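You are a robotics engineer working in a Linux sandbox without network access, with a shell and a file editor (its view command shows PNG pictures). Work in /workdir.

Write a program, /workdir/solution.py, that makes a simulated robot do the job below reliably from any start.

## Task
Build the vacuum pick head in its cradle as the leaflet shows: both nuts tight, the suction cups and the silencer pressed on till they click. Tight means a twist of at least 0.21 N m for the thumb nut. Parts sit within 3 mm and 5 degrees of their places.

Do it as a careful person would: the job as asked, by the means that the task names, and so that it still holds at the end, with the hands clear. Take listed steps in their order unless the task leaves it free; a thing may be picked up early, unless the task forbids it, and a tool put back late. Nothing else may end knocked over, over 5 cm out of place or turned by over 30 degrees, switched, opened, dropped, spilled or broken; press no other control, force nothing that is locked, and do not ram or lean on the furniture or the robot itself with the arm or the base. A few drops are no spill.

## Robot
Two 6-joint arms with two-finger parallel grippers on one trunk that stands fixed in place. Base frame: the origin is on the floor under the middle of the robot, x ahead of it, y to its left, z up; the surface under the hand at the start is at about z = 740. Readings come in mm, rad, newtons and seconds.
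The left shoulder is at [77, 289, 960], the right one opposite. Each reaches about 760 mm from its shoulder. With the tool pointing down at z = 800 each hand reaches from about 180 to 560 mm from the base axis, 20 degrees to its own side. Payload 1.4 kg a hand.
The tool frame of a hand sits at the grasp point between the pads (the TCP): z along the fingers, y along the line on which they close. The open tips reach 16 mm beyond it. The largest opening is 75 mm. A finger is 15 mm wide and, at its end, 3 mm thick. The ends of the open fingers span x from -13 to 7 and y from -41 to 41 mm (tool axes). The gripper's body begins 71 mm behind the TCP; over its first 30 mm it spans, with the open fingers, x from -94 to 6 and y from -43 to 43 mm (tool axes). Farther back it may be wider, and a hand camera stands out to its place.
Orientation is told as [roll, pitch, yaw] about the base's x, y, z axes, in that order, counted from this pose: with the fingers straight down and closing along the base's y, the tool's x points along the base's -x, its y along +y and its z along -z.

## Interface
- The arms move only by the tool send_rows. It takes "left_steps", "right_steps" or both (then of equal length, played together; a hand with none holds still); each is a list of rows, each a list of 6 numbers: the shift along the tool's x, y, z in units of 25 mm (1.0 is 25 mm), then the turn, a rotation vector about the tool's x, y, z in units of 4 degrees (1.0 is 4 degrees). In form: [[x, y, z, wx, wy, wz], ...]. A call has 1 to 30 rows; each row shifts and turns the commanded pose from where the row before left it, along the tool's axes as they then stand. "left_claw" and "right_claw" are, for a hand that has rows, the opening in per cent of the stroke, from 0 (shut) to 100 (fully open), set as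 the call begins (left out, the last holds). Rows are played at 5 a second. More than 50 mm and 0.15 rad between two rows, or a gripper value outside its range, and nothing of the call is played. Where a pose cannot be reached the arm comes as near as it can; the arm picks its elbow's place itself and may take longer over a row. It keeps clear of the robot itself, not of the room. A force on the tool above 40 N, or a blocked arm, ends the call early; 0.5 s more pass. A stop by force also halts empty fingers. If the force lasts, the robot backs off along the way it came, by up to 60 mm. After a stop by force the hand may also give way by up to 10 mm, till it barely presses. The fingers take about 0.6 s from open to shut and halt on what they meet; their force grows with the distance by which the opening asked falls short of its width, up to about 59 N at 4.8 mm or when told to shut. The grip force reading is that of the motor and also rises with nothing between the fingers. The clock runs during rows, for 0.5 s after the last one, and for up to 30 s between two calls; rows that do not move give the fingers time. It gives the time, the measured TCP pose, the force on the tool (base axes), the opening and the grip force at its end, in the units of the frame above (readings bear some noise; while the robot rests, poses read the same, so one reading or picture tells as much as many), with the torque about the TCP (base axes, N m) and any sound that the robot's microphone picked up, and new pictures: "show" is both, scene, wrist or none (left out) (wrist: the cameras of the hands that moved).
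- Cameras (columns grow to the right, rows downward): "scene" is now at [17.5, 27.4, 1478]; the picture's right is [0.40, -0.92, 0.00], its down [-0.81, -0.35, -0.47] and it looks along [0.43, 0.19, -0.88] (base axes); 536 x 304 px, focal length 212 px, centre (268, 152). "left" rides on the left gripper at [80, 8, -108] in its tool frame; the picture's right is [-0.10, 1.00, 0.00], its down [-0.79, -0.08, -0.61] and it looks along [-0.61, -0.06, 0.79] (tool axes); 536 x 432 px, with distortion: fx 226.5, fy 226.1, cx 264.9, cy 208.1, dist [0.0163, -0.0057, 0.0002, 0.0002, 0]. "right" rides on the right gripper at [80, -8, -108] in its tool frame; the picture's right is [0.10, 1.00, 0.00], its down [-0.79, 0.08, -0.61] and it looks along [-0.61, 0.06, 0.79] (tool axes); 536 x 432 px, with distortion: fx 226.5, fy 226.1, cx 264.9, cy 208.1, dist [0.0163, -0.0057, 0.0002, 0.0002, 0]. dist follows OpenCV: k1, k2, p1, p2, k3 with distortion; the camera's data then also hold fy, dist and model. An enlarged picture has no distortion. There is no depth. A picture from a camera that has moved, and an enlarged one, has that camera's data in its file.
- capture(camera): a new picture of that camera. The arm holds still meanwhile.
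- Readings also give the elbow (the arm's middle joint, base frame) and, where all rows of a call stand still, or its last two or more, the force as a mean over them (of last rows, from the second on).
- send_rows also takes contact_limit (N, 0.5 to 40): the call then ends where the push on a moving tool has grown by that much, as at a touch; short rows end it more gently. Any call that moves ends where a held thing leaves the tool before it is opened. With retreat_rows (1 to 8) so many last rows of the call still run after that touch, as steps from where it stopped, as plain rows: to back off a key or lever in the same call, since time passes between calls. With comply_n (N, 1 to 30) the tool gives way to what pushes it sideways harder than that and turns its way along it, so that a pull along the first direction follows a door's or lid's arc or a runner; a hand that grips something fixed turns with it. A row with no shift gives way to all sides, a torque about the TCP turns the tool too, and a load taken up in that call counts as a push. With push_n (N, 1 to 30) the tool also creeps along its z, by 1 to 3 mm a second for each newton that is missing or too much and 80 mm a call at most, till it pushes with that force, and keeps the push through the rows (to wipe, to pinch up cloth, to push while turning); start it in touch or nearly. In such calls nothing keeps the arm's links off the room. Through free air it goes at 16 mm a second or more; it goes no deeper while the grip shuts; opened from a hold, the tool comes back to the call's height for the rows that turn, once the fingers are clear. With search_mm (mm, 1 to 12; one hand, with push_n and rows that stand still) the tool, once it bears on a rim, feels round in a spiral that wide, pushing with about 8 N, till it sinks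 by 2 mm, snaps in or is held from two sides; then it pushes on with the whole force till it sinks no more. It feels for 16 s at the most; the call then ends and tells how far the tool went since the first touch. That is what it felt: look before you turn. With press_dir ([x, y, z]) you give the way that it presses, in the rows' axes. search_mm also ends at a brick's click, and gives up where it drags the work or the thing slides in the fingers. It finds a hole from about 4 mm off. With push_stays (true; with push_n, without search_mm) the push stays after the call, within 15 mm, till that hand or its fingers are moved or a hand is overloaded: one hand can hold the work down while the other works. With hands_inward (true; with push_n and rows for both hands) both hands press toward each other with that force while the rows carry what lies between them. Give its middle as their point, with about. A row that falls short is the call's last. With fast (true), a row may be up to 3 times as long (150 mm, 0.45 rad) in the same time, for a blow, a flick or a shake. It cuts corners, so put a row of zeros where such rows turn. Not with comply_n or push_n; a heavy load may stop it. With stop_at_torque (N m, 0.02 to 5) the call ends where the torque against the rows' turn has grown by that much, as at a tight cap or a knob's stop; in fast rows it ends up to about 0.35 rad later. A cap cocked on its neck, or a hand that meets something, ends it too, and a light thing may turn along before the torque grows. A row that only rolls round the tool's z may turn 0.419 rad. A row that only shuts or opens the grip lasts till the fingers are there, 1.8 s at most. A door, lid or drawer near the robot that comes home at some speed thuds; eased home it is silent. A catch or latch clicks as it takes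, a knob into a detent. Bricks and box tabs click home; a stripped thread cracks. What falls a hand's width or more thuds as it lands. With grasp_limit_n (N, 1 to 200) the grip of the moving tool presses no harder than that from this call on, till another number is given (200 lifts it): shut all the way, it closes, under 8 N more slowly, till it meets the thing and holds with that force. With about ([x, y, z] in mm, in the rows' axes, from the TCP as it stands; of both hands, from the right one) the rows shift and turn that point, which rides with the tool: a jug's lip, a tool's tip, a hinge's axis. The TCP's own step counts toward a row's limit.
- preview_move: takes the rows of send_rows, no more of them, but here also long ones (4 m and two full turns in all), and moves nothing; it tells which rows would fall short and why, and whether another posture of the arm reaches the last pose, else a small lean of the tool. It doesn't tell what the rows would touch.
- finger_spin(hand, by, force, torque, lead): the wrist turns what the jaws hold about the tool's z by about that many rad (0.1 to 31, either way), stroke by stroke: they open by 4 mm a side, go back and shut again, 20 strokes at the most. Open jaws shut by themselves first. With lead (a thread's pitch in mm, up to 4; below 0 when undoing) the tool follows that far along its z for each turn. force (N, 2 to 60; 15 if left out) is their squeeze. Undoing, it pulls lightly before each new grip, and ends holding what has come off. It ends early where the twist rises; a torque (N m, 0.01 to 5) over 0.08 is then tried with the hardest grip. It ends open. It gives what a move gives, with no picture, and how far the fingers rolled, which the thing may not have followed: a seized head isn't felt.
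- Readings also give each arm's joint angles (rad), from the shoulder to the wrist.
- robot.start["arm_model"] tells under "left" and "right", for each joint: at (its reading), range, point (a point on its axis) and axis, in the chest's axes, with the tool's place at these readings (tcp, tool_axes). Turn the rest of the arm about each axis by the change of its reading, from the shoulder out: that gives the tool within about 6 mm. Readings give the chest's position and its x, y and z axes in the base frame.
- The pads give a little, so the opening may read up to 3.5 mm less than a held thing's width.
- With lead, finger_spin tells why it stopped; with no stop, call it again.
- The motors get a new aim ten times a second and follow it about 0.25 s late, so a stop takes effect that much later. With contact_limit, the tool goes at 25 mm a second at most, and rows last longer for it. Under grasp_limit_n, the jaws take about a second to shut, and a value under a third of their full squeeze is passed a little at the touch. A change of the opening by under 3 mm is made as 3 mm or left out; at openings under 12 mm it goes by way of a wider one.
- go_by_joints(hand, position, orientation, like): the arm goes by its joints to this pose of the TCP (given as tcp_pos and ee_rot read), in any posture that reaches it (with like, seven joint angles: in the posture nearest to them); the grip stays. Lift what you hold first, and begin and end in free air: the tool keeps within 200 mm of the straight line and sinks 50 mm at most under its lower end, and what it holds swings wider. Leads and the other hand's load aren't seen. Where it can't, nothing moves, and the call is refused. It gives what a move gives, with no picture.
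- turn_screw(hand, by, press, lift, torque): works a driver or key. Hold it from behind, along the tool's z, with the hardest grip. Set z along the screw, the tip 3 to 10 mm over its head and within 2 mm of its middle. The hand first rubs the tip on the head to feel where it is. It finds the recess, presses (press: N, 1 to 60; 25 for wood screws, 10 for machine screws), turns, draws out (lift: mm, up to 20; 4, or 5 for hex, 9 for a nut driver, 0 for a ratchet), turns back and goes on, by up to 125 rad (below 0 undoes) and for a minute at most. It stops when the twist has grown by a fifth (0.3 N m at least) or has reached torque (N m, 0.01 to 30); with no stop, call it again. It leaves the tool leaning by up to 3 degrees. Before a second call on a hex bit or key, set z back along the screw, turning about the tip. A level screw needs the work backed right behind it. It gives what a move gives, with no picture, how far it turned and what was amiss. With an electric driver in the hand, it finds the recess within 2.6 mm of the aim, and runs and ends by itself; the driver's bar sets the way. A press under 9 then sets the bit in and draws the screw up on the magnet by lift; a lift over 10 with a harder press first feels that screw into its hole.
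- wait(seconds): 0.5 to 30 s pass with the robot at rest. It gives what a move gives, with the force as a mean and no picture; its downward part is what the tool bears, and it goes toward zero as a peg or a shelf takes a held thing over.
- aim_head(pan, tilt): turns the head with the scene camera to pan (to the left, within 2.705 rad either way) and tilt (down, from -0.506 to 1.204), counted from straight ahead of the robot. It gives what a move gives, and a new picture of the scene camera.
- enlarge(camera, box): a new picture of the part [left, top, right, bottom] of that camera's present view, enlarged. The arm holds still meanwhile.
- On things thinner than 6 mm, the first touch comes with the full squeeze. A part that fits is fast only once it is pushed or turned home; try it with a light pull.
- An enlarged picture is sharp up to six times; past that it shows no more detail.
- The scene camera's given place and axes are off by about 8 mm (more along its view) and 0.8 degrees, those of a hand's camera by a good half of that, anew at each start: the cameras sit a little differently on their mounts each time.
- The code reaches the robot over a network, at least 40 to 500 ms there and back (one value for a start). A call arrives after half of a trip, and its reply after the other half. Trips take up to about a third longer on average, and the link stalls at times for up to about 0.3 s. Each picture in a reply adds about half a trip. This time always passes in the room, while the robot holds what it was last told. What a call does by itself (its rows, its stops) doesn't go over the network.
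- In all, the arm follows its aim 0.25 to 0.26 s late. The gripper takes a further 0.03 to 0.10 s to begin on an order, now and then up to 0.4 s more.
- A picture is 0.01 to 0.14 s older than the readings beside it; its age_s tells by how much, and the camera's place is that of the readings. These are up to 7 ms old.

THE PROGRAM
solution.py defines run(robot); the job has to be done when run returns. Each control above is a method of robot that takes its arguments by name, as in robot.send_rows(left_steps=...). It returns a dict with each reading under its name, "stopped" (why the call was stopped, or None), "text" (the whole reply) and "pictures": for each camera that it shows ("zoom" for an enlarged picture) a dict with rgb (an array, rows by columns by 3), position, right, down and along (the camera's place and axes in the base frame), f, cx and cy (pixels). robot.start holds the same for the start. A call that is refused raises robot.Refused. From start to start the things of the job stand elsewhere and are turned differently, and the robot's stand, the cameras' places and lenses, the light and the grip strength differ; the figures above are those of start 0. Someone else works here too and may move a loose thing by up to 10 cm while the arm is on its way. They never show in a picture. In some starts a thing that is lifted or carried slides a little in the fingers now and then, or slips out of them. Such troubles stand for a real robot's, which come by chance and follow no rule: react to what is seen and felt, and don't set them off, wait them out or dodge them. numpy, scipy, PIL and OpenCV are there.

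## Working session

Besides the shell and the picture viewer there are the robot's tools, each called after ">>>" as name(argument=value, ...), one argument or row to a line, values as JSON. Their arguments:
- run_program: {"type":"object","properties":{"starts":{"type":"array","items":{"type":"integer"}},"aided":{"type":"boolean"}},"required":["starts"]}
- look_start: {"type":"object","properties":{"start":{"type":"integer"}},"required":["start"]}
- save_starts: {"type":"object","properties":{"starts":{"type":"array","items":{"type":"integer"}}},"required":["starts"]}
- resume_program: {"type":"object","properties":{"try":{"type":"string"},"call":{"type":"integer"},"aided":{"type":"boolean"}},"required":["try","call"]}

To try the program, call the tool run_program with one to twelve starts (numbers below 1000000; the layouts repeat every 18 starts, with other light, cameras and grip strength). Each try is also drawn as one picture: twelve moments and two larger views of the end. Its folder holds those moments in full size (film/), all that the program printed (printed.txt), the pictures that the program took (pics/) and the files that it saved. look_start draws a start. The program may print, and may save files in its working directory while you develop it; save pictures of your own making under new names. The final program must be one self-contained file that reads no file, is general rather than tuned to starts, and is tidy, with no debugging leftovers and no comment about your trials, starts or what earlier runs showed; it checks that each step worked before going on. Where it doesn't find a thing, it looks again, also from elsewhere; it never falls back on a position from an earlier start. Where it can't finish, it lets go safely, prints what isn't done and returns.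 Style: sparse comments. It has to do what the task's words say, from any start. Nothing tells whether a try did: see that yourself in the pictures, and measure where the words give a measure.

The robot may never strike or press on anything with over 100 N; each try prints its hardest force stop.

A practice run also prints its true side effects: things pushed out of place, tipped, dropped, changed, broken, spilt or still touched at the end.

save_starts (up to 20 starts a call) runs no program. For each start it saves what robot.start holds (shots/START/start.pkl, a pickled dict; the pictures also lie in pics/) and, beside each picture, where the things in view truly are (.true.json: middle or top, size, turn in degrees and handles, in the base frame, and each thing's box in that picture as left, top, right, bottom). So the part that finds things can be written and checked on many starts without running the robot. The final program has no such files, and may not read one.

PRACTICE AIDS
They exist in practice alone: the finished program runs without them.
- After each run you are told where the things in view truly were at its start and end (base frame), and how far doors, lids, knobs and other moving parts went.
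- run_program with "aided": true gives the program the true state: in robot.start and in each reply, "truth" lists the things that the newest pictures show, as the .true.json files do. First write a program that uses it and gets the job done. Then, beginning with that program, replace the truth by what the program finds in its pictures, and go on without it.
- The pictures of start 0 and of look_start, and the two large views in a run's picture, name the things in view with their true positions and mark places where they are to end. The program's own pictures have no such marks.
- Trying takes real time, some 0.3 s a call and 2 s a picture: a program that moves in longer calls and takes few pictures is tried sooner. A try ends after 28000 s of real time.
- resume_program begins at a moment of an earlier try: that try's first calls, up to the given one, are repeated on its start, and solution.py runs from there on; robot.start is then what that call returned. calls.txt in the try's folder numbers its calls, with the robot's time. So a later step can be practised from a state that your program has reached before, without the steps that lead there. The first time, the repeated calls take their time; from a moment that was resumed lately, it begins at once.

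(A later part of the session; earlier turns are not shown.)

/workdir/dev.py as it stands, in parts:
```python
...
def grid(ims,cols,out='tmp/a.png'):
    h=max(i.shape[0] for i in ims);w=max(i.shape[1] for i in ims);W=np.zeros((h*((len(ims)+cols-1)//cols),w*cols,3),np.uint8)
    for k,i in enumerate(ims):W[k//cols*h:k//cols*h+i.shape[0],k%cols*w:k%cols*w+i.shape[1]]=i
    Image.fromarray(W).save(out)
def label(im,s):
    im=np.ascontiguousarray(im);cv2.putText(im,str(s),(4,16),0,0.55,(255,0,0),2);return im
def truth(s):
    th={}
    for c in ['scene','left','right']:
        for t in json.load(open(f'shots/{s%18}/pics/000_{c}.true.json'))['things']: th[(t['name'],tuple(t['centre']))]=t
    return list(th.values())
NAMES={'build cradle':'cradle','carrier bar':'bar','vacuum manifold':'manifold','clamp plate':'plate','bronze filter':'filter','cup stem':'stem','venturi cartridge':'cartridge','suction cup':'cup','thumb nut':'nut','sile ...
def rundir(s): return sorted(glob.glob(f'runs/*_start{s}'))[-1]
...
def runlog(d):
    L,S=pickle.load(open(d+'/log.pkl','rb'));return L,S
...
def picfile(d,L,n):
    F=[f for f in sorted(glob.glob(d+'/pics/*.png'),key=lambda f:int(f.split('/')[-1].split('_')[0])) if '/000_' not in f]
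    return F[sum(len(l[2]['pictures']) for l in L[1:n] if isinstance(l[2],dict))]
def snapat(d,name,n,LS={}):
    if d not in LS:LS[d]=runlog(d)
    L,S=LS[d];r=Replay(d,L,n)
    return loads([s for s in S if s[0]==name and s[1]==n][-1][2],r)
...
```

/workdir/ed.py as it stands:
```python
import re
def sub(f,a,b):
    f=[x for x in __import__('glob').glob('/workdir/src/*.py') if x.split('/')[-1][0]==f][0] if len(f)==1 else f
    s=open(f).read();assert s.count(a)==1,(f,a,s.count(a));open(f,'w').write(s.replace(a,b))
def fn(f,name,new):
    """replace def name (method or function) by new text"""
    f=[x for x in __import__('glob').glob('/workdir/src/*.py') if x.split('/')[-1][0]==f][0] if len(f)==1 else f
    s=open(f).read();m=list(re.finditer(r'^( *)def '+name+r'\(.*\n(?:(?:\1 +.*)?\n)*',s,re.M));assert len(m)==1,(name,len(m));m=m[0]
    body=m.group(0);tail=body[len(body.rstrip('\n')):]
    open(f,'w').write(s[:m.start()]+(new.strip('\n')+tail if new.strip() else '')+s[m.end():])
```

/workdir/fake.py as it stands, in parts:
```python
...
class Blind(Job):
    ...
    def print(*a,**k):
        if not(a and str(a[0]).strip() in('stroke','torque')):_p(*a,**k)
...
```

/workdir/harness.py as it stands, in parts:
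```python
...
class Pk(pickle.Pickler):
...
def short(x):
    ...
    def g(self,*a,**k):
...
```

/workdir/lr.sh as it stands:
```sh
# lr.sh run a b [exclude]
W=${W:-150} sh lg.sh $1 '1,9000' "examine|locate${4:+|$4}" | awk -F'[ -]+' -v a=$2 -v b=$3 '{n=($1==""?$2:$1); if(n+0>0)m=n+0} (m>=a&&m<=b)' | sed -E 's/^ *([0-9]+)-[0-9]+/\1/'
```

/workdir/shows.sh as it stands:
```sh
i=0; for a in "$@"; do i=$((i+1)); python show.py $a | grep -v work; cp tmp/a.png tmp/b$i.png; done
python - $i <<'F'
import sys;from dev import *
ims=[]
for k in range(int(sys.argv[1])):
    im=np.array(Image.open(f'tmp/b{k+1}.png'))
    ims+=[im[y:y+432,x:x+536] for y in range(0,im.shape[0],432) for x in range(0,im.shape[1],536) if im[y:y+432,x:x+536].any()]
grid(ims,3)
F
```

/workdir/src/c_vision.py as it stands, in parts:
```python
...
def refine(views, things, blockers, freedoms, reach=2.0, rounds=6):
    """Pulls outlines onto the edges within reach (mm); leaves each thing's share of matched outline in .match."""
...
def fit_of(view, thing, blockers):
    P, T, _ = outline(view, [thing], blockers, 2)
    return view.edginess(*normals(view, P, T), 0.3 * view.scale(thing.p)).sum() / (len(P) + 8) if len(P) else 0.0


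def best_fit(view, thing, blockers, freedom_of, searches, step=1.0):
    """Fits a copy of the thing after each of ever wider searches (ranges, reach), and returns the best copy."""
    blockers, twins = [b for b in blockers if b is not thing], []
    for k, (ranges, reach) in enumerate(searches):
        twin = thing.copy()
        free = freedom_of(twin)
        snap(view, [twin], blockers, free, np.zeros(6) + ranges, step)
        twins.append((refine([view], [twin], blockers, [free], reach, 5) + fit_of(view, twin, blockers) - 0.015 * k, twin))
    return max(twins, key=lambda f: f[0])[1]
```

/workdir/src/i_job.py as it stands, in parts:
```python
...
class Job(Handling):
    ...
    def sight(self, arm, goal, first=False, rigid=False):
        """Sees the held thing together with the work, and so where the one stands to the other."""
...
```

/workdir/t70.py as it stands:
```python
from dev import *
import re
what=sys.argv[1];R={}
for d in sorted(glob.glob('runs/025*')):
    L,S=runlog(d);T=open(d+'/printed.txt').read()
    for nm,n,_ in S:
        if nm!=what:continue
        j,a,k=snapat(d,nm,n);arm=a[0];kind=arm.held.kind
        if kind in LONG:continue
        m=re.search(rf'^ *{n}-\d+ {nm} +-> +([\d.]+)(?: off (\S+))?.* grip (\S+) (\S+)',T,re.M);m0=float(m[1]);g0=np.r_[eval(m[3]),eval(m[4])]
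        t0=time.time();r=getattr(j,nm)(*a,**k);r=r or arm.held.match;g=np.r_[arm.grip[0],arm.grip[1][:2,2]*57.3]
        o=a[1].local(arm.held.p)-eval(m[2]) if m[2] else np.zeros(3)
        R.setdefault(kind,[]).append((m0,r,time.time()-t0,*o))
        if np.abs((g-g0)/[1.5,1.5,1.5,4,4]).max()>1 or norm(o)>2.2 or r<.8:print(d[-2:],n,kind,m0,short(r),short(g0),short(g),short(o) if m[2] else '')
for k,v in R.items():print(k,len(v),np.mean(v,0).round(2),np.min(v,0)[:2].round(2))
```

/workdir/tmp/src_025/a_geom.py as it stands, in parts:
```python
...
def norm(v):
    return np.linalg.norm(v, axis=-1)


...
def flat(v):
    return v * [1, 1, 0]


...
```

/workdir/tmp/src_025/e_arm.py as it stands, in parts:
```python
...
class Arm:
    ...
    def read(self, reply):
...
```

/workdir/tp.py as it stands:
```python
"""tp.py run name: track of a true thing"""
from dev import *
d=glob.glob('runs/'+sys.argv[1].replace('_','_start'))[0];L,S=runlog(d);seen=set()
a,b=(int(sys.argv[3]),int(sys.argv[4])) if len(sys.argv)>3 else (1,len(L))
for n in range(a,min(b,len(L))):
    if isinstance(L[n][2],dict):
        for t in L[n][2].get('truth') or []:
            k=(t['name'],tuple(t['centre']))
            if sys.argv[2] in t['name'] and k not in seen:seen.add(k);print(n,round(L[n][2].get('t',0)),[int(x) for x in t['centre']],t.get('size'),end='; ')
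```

View /workdir/tmp/a.png

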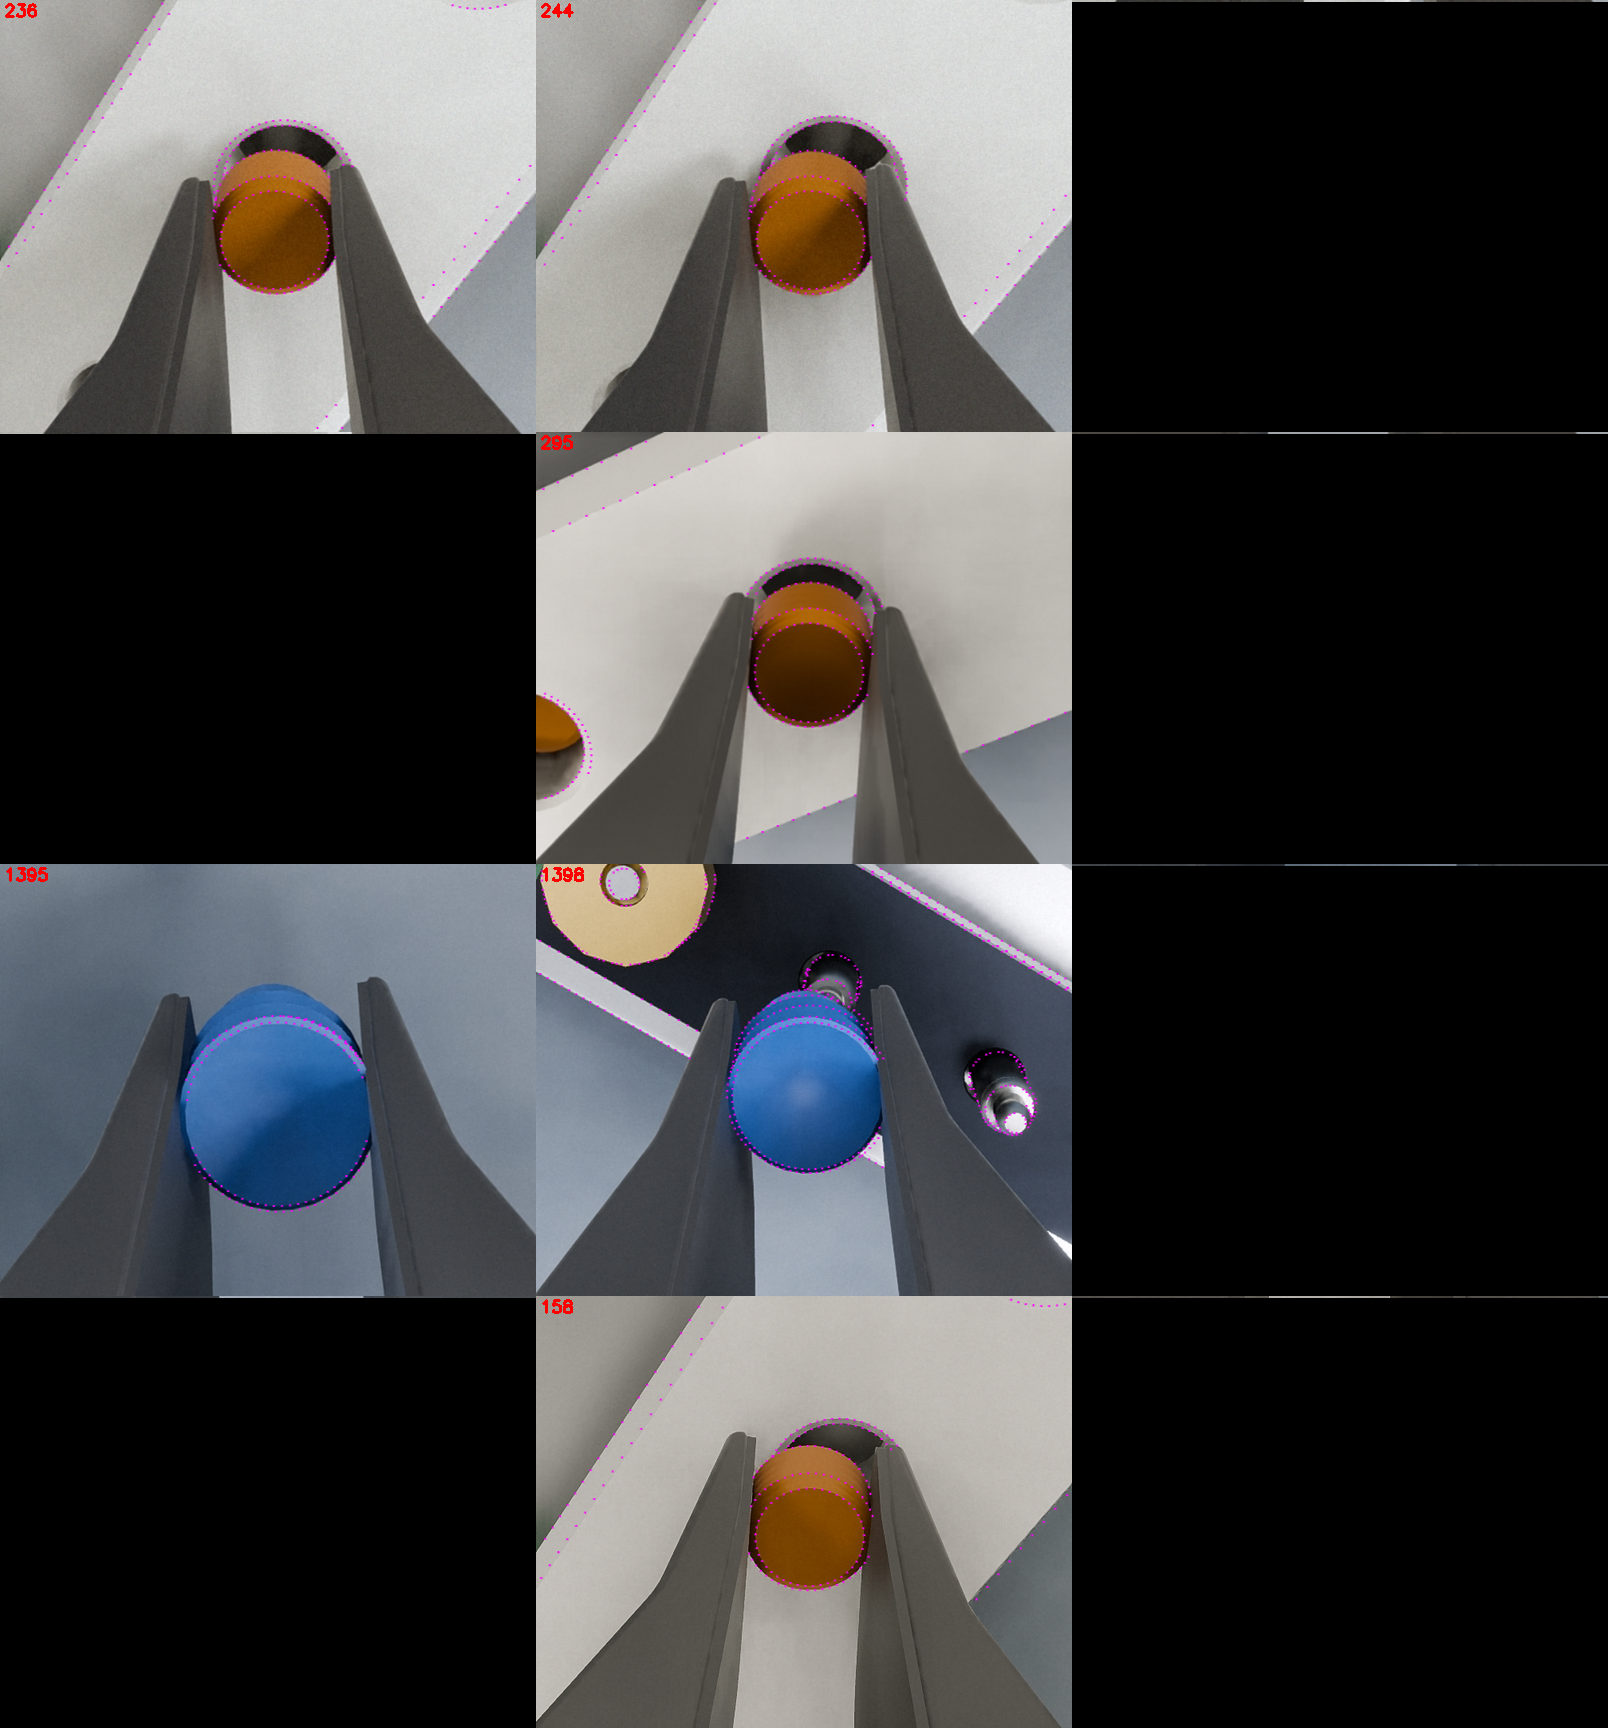

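```bash
cd /workdir && export OMP_NUM_THREADS=1 && python - <<'E'
from ed import *
sub('c','''        twins.append((refine([view], [twin], blockers, [free], reach, 5) + fit_of(view, twin, blockers) - 0.015 * k, twin))
''','''        fit = refine([view], [twin], blockers, [free], reach, 5) + fit_of(view, twin, blockers)
        twins.append(((fit - 0.015 * k) * twin.seen ** 0.5, twin))
''')
sub('shows.sh',"if im[y:y+432,x:x+536].any()","if im[y+50:y+432,x+50:x+536].any()")
E
python t70.py inspect; grep -h "filter px" runs/025*/printed.txt | awk '{printf "%d/%d ",$3,$4}'; cat > t71.py <<'E'
from dev import *
ims=[]
for d in sorted(glob.glob('runs/025*')):
    L,S=runlog(d);cr=np.array([t['centre'] for t in truth(int(d.split('start')[1])) if 'cradle' in t['name']][0])
    for nm,n,_ in S:
        if nm!='seated':continue
        j,a,k=snapat(d,nm,n)
        if a[1].kind!='filter':continue
        off=flat(j.built[0].p-cr)
        tt=[(t['centre'][2],t['tilt']) for t in L[n][2]['truth'] if 'filter' in t['name'] and norm(flat(t['centre']+off-a[2].p))<15]
        if not tt or tt[0][0]>793 or len(ims)<3:print(d[-2:],n,tt);ims.append(label(cv2.resize(np.array(Image.open(picfile(d,L,n)).convert('RGB')),None,fx=.6,fy=.6),d[-2:]+f' {n}'))
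grid(ims,5)
E
python t71.py; python tp.py 025_73 filter 245 470; sh lr.sh 025_73 440 470 reach
```

```text
74 1020 silencer 0.86 0.93 [-0.4,0.2,23.5,1.0,-0.3] [-2.0,-0.1,26.7,-3.0,-0.1] 
74 1046 cup 0.7 0.99 [2.6,0.8,24.6,-9.1,-0.0] [3.0,2.6,25.8,-20.2,-8.8] 
74 1086 cup 0.74 0.98 [4.9,1.7,20.0,-3.5,-3.6] [3.8,1.7,24.4,-19.3,-5.7] 
74 1113 cup 0.73 1.00 [1.6,0.5,20.1,8.0,-0.1] [-1.9,0.4,26.9,-1.2,-1.5] 
74 1134 cup 0.78 1.00 [0.4,0.4,20.4,-3.0,-0.1] [-0.4,0.4,24.3,-18.9,-1.6] 
74 1189 cup 0.83 0.99 [1.8,-0.3,25.6,-12.5,-0.1] [1.9,-0.4,26.6,-19.0,0.7] 
75 1037 silencer 0.93 0.96 [0.4,0.1,25.1,-1.0,-0.1] [-0.8,0.2,27.8,-4.0,-0.0] 
75 1061 silencer 0.95 0.99 [2.7,-0.0,22.6,-9.4,0.2] [2.0,-0.2,24.9,-14.8,0.2] 
75 1084 cup 0.83 1.00 [2.7,-0.2,23.5,-13.3,0.5] [2.8,-0.3,24.3,-19.4,0.4] 
83 1395 cup 0.83 0.98 [-5.3,0.5,19.5,22.9,0.1] [-6.0,-1.1,22.4,19.1,3.4] 
filter 63 [0.98 0.98 0.06 0.   0.   0.  ] [0.94 0.94]
stem 64 [0.97 0.97 0.18 0.   0.   0.  ] [0.76 0.9 ]
cartridge 13 [0.92 0.94 0.38 0.   0.   0.  ] [0.85 0.88]
nut 18 [0.96 0.96 0.13 0.   0.   0.  ] [0.92 0.92]
silencer 13 [0.96 0.97 0.13 0.   0.   0.  ] [0.86 0.93]
cup 44 [0.95 0.99 0.12 0.   0.   0.  ] [0.7  0.94]
40/0 93/52 163/29 98/76 62/1 62/5 85/6 91/0 65/0 63/0 99/0 103/29 42/0 91/15 73/0 69/35 71/0 69/36 72/0 44/13 6/0 83/12 57/0 58/19 63/0 90/0 32/0 58/23 96/0 43/0 90/0 77/0 91/0 101/0 75/36 73 174 [(792.0, 0)]
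73 195 [(792.0, 0)]
73 248 [(809.0, 41)]
245 419 [397, 63, 792] [14.0, 14.0, 10.0]; 245 419 [474, 83, 813] [14.0, 14.0, 10.0]; 245 419 [342, -282, 751] [14.0, 14.0, 10.0]; 245 419 [360, 53, 792] [14.0, 14.0, 10.0]; 246 420 [470, 83, 809] [14.0, 14.0, 10.0]; 259 446 [340, -282, 783] [14.0, 14.0, 10.0]; 260 0 [341, -282, 783] [14.0, 14.0, 10.0]; 261 450 [353, -37, 793] [14.0, 14.0, 10.0]; 262 0 [353, -37, 792] [14.0, 14.0, 10.0]; 264 455 [347, -41, 755] [14.0, 14.0, 10.0]; 265 456 [347, -41, 754] [14.0, 14.0, 10.0]; 266 457 [349, -39, 754] [14.0, 14.0, 10.0]; 267 459 [348, -40, 751] [14.0, 14.0, 10.0]; 282 486 [348, -41, 751] [14.0, 14.0, 10.0]; 283 488 [347, -39, 779] [14.0, 14.0, 10.0]; 285 496 [437, 48, 861] [14.0, 14.0, 10.0]; 286 500 [511, 91, 841] [14.0, 14.0, 10.0]; 289 504 [507, 92, 820] [14.0, 14.0, 10.0]; 291 507 [507, 93, 810] [14.0, 14.0, 10.0]; 293 509 [507, 92, 810] [14.0, 14.0, 10.0]; 294 511 [507, 92, 792] [14.0, 14.0, 10.0]; 313 546 [470, 82, 809] [14.0, 14.0, 10.0]; 317 553 [507, 93, 792] [14.0, 14.0, 10.0]; 405 707 [470, 83, 808] [14.0, 14.0, 10.0]; 407 711 [470, 83, 792] [14.0, 14.0, 10.0]; 443 inspect  > 0.98 grip [9.9,0.1,35.6] [-19.2,-0.1] 
446 sight  >0.89 off [-2.8,-4.1,29.4] tilt [0.6,-0.2] grip [9.8,0.0,35.8] [-19.5,0.0] 
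444 bring  >  
448 sight  >0.88 off [-0.9,-0.6,13.9] tilt [-0.1,0.1] grip [9.8,0.0,35.9] [-19.6,0.0] 
449 work  >10.48 off [0.2,1.8,10.5] F [3.2,-0.8,1.8]  
450 sight  >0.91 off [0.5,1.6,10.4] tilt [-0.1,0.3] grip [9.8,-0.0,35.9] [-19.5,0.1] 
457 sight  >0.68 off [2.2,0.7,16.8] tilt [-0.5,-0.3] grip [9.8,-0.0,36.1] [-19.8,0.0] 
461 sight  >0.81 off [1.6,0.0,17.7] tilt [-0.8,-0.0] grip [9.7,-0.0,36.1] [-19.8,0.0] 
465 sight  >0.81 off [2.0,-1.5,17.8] tilt [-0.9,0.4] grip [9.8,0.0,36.0] [-19.8,0.1] 
466 work  >4.37 off [-0.0,2.6,4.4] F [-2.7,1.5,0.4]  
447 enter  >  
467 work  >-0.40 off [-0.5,0.7,-0.4] F [-3.2,1.6,4.4]  
468 check  >0.53  
467 feed  >  
```

View /workdir/tmp/a.png

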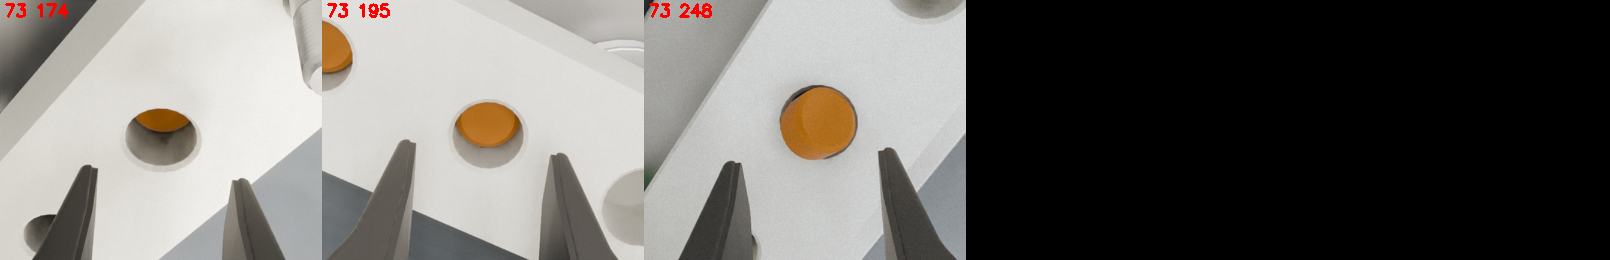

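```bash
cd /workdir && export OMP_NUM_THREADS=1 && cat > t72.py <<'E'
from dev import *
import re
for s in sys.argv[1:]:
    d=glob.glob('runs/'+s.replace('_','_start'))[0];L,S=runlog(d);T=open(d+'/printed.txt').read()
    a=[x[1] for x in S if x[0]=='attempt'][11];b=([x[1] for x in S if x[0]=='attempt']+[len(L)])[12]
    if 'TRIAL' in T:a=int(re.findall(r'(\d+)-\d+ sight[^\n]*\nTRIAL',T)[-1])
    print(s);last=None
    for m in re.finditer(r'^ *(\d+)-(\d+) (sight|work) +-> \S+ off (\S+) (?:tilt|F) (\S+)',T,re.M):
        n=int(m[1])
        if not a<n<b:continue
        if m[3]=='sight':j,(arm,g,*_),_=snapat(d,'sight',n)
        if m[3]=='work' or last=='work':pass
        tr={}
        for k in (int(m[2]),n):tr.update({t['name']:t for t in L[k][2].get('truth') or []})
        x=''
        if 'clamp plate' in tr and 'carrier bar' in tr:
            P,B=tr['clamp plate'],tr['carrier bar'];o=(np.array(P['centre'])-B['centre'])@g.R;o[2]=P['centre'][2]-812
            x=f"true {short(o)} yaw {(P['yaw']-B['yaw']+90)%180-90:.0f} tilt {P['tilt']} stems {[t['tilt'] for t in L[n][2]['truth'] if 'stem' in t['name']]}"
        line=f'{n} {m[3][0]} {m[4]} {m[5]} {x}'
        if m[3]=='work' and last=='sight' and held:print(held)
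        if m[3]=='work' or last=='work':print(line[:len(line)-len(x)*(m[3]=='work')]);held=None
        else:held=line
        last=m[3]
E
python t72.py 025_83; grep -E "pick \(. plate" runs/025_start83/printed.txt
```

```text
025_83
803 s [1.4,-0.2,32.9] [0.2,0.0] true [1.7,1.0,33.0] yaw 1 tilt 0 stems [0, 0, 0, 0]
806 w [0.0,-1.8,28.4] [3.3,-1.1,2.7] 
807 s [-1.4,-1.6,28.1] [-0.1,0.1] true [-0.0,-0.0,28.0] yaw 1 tilt 0 stems [2, 2, 1, 2]
816 s [-0.4,1.2,49.1] [0.4,19.8] true [-0.2,2.2,48.0] yaw 0 tilt 19 stems [0, 0, 0, 0]
819 w [2.2,-1.2,28.8] [7.2,-2.1,0.9] 
820 s [0.8,-1.6,27.4] [0.1,0.6] true [2.2,0.2,28.0] yaw 1 tilt 1 stems [0, 4, 1, 1]
828 s [0.3,2.0,32.8] [0.2,-0.4] true [0.7,2.7,33.0] yaw 0 tilt 0 stems [0, 0, 0, 0]
831 w [-0.3,-0.1,28.7] [1.2,-1.1,2.3] 
832 s [-1.3,0.9,29.1] [0.1,0.1] true [-0.5,0.9,29.0] yaw 0 tilt 0 stems [2, 2, 0, 0]
839 s [0.9,-0.1,44.7] [-0.0,19.8] true [1.7,1.0,43.0] yaw 0 tilt 19 stems [0, 0, 0, 0]
842 w [1.7,-1.8,24.5] [-0.5,-0.4,-1.9] 
843 s [1.7,-0.2,25.1] [0.6,0.6] true [1.4,-0.4,24.0] yaw 0 tilt 1 stems [0, 0, 0, 0]
851 s [-0.4,0.8,35.0] [0.5,0.1] true [-0.5,0.9,34.0] yaw 0 tilt 0 stems [0, 0, 0, 0]
854 w [-0.6,-1.6,29.5] [4.5,-0.5,1.1] 
855 s [-1.8,-1.3,29.0] [0.2,0.5] true [-0.9,-0.5,29.0] yaw 1 tilt 1 stems [1, 1, 1, 0]
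864 s [-0.1,0.8,48.4] [0.3,20.1] true [0.4,1.4,47.0] yaw 0 tilt 20 stems [0, 0, 0, 0]
867 w [2.1,-1.8,23.3] [4.3,-2.2,-2.5] 
868 s [1.1,-0.0,23.2] [0.0,0.3] true [1.4,-0.4,22.0] yaw 0 tilt 1 stems [0, 0, 0, 0]
876 s [-0.1,-0.7,36.0] [0.9,0.5] true [-0.9,-0.5,34.0] yaw 1 tilt 1 stems [0, 0, 0, 0]
879 w [-0.6,-2.0,30.4] [3.1,-1.3,0.1] 
880 s [-2.0,-1.8,29.9] [-0.9,0.5] true [-1.7,-1.0,29.0] yaw 0 tilt 1 stems [0, 1, 2, 2]
888 s [-0.4,2.0,48.9] [0.5,20.7] true [0.2,3.6,47.0] yaw 0 tilt 20 stems [0, 0, 0, 0]
891 w [3.4,-0.4,27.4] [2.7,-1.4,-1.0] 
892 s [2.0,0.4,26.3] [0.4,-0.2] true [1.7,1.0,26.0] yaw 1 tilt 0 stems [1, 1, 1, 0]
953 s [-0.2,1.0,32.0] [0.3,-0.3] true [-0.5,0.9,31.0] yaw 0 tilt 0 stems [0, 0, 0, 0]
956 w [1.8,0.0,13.1] [4.2,-2.9,-2.3] 
957 s [1.5,0.2,11.7] [-0.8,-0.0] true [-0.0,-0.0,12.0] yaw 1 tilt 1 stems [0, 0, 0, 0]
960 w [0.9,0.1,1.7] [2.0,0.1,5.7] 
961 s [-0.0,0.6,1.6] [0.2,0.1] true [-0.0,-0.0,2.0] yaw 0 tilt 0 stems [0, 0, 0, 0]
  495-504 pick (L plate[497.7,507.7,798.9]/1.9 g20) ->   
  919-929 pick (L plate[498.5,509.0,801.6]/1.5 g20) ->   
```

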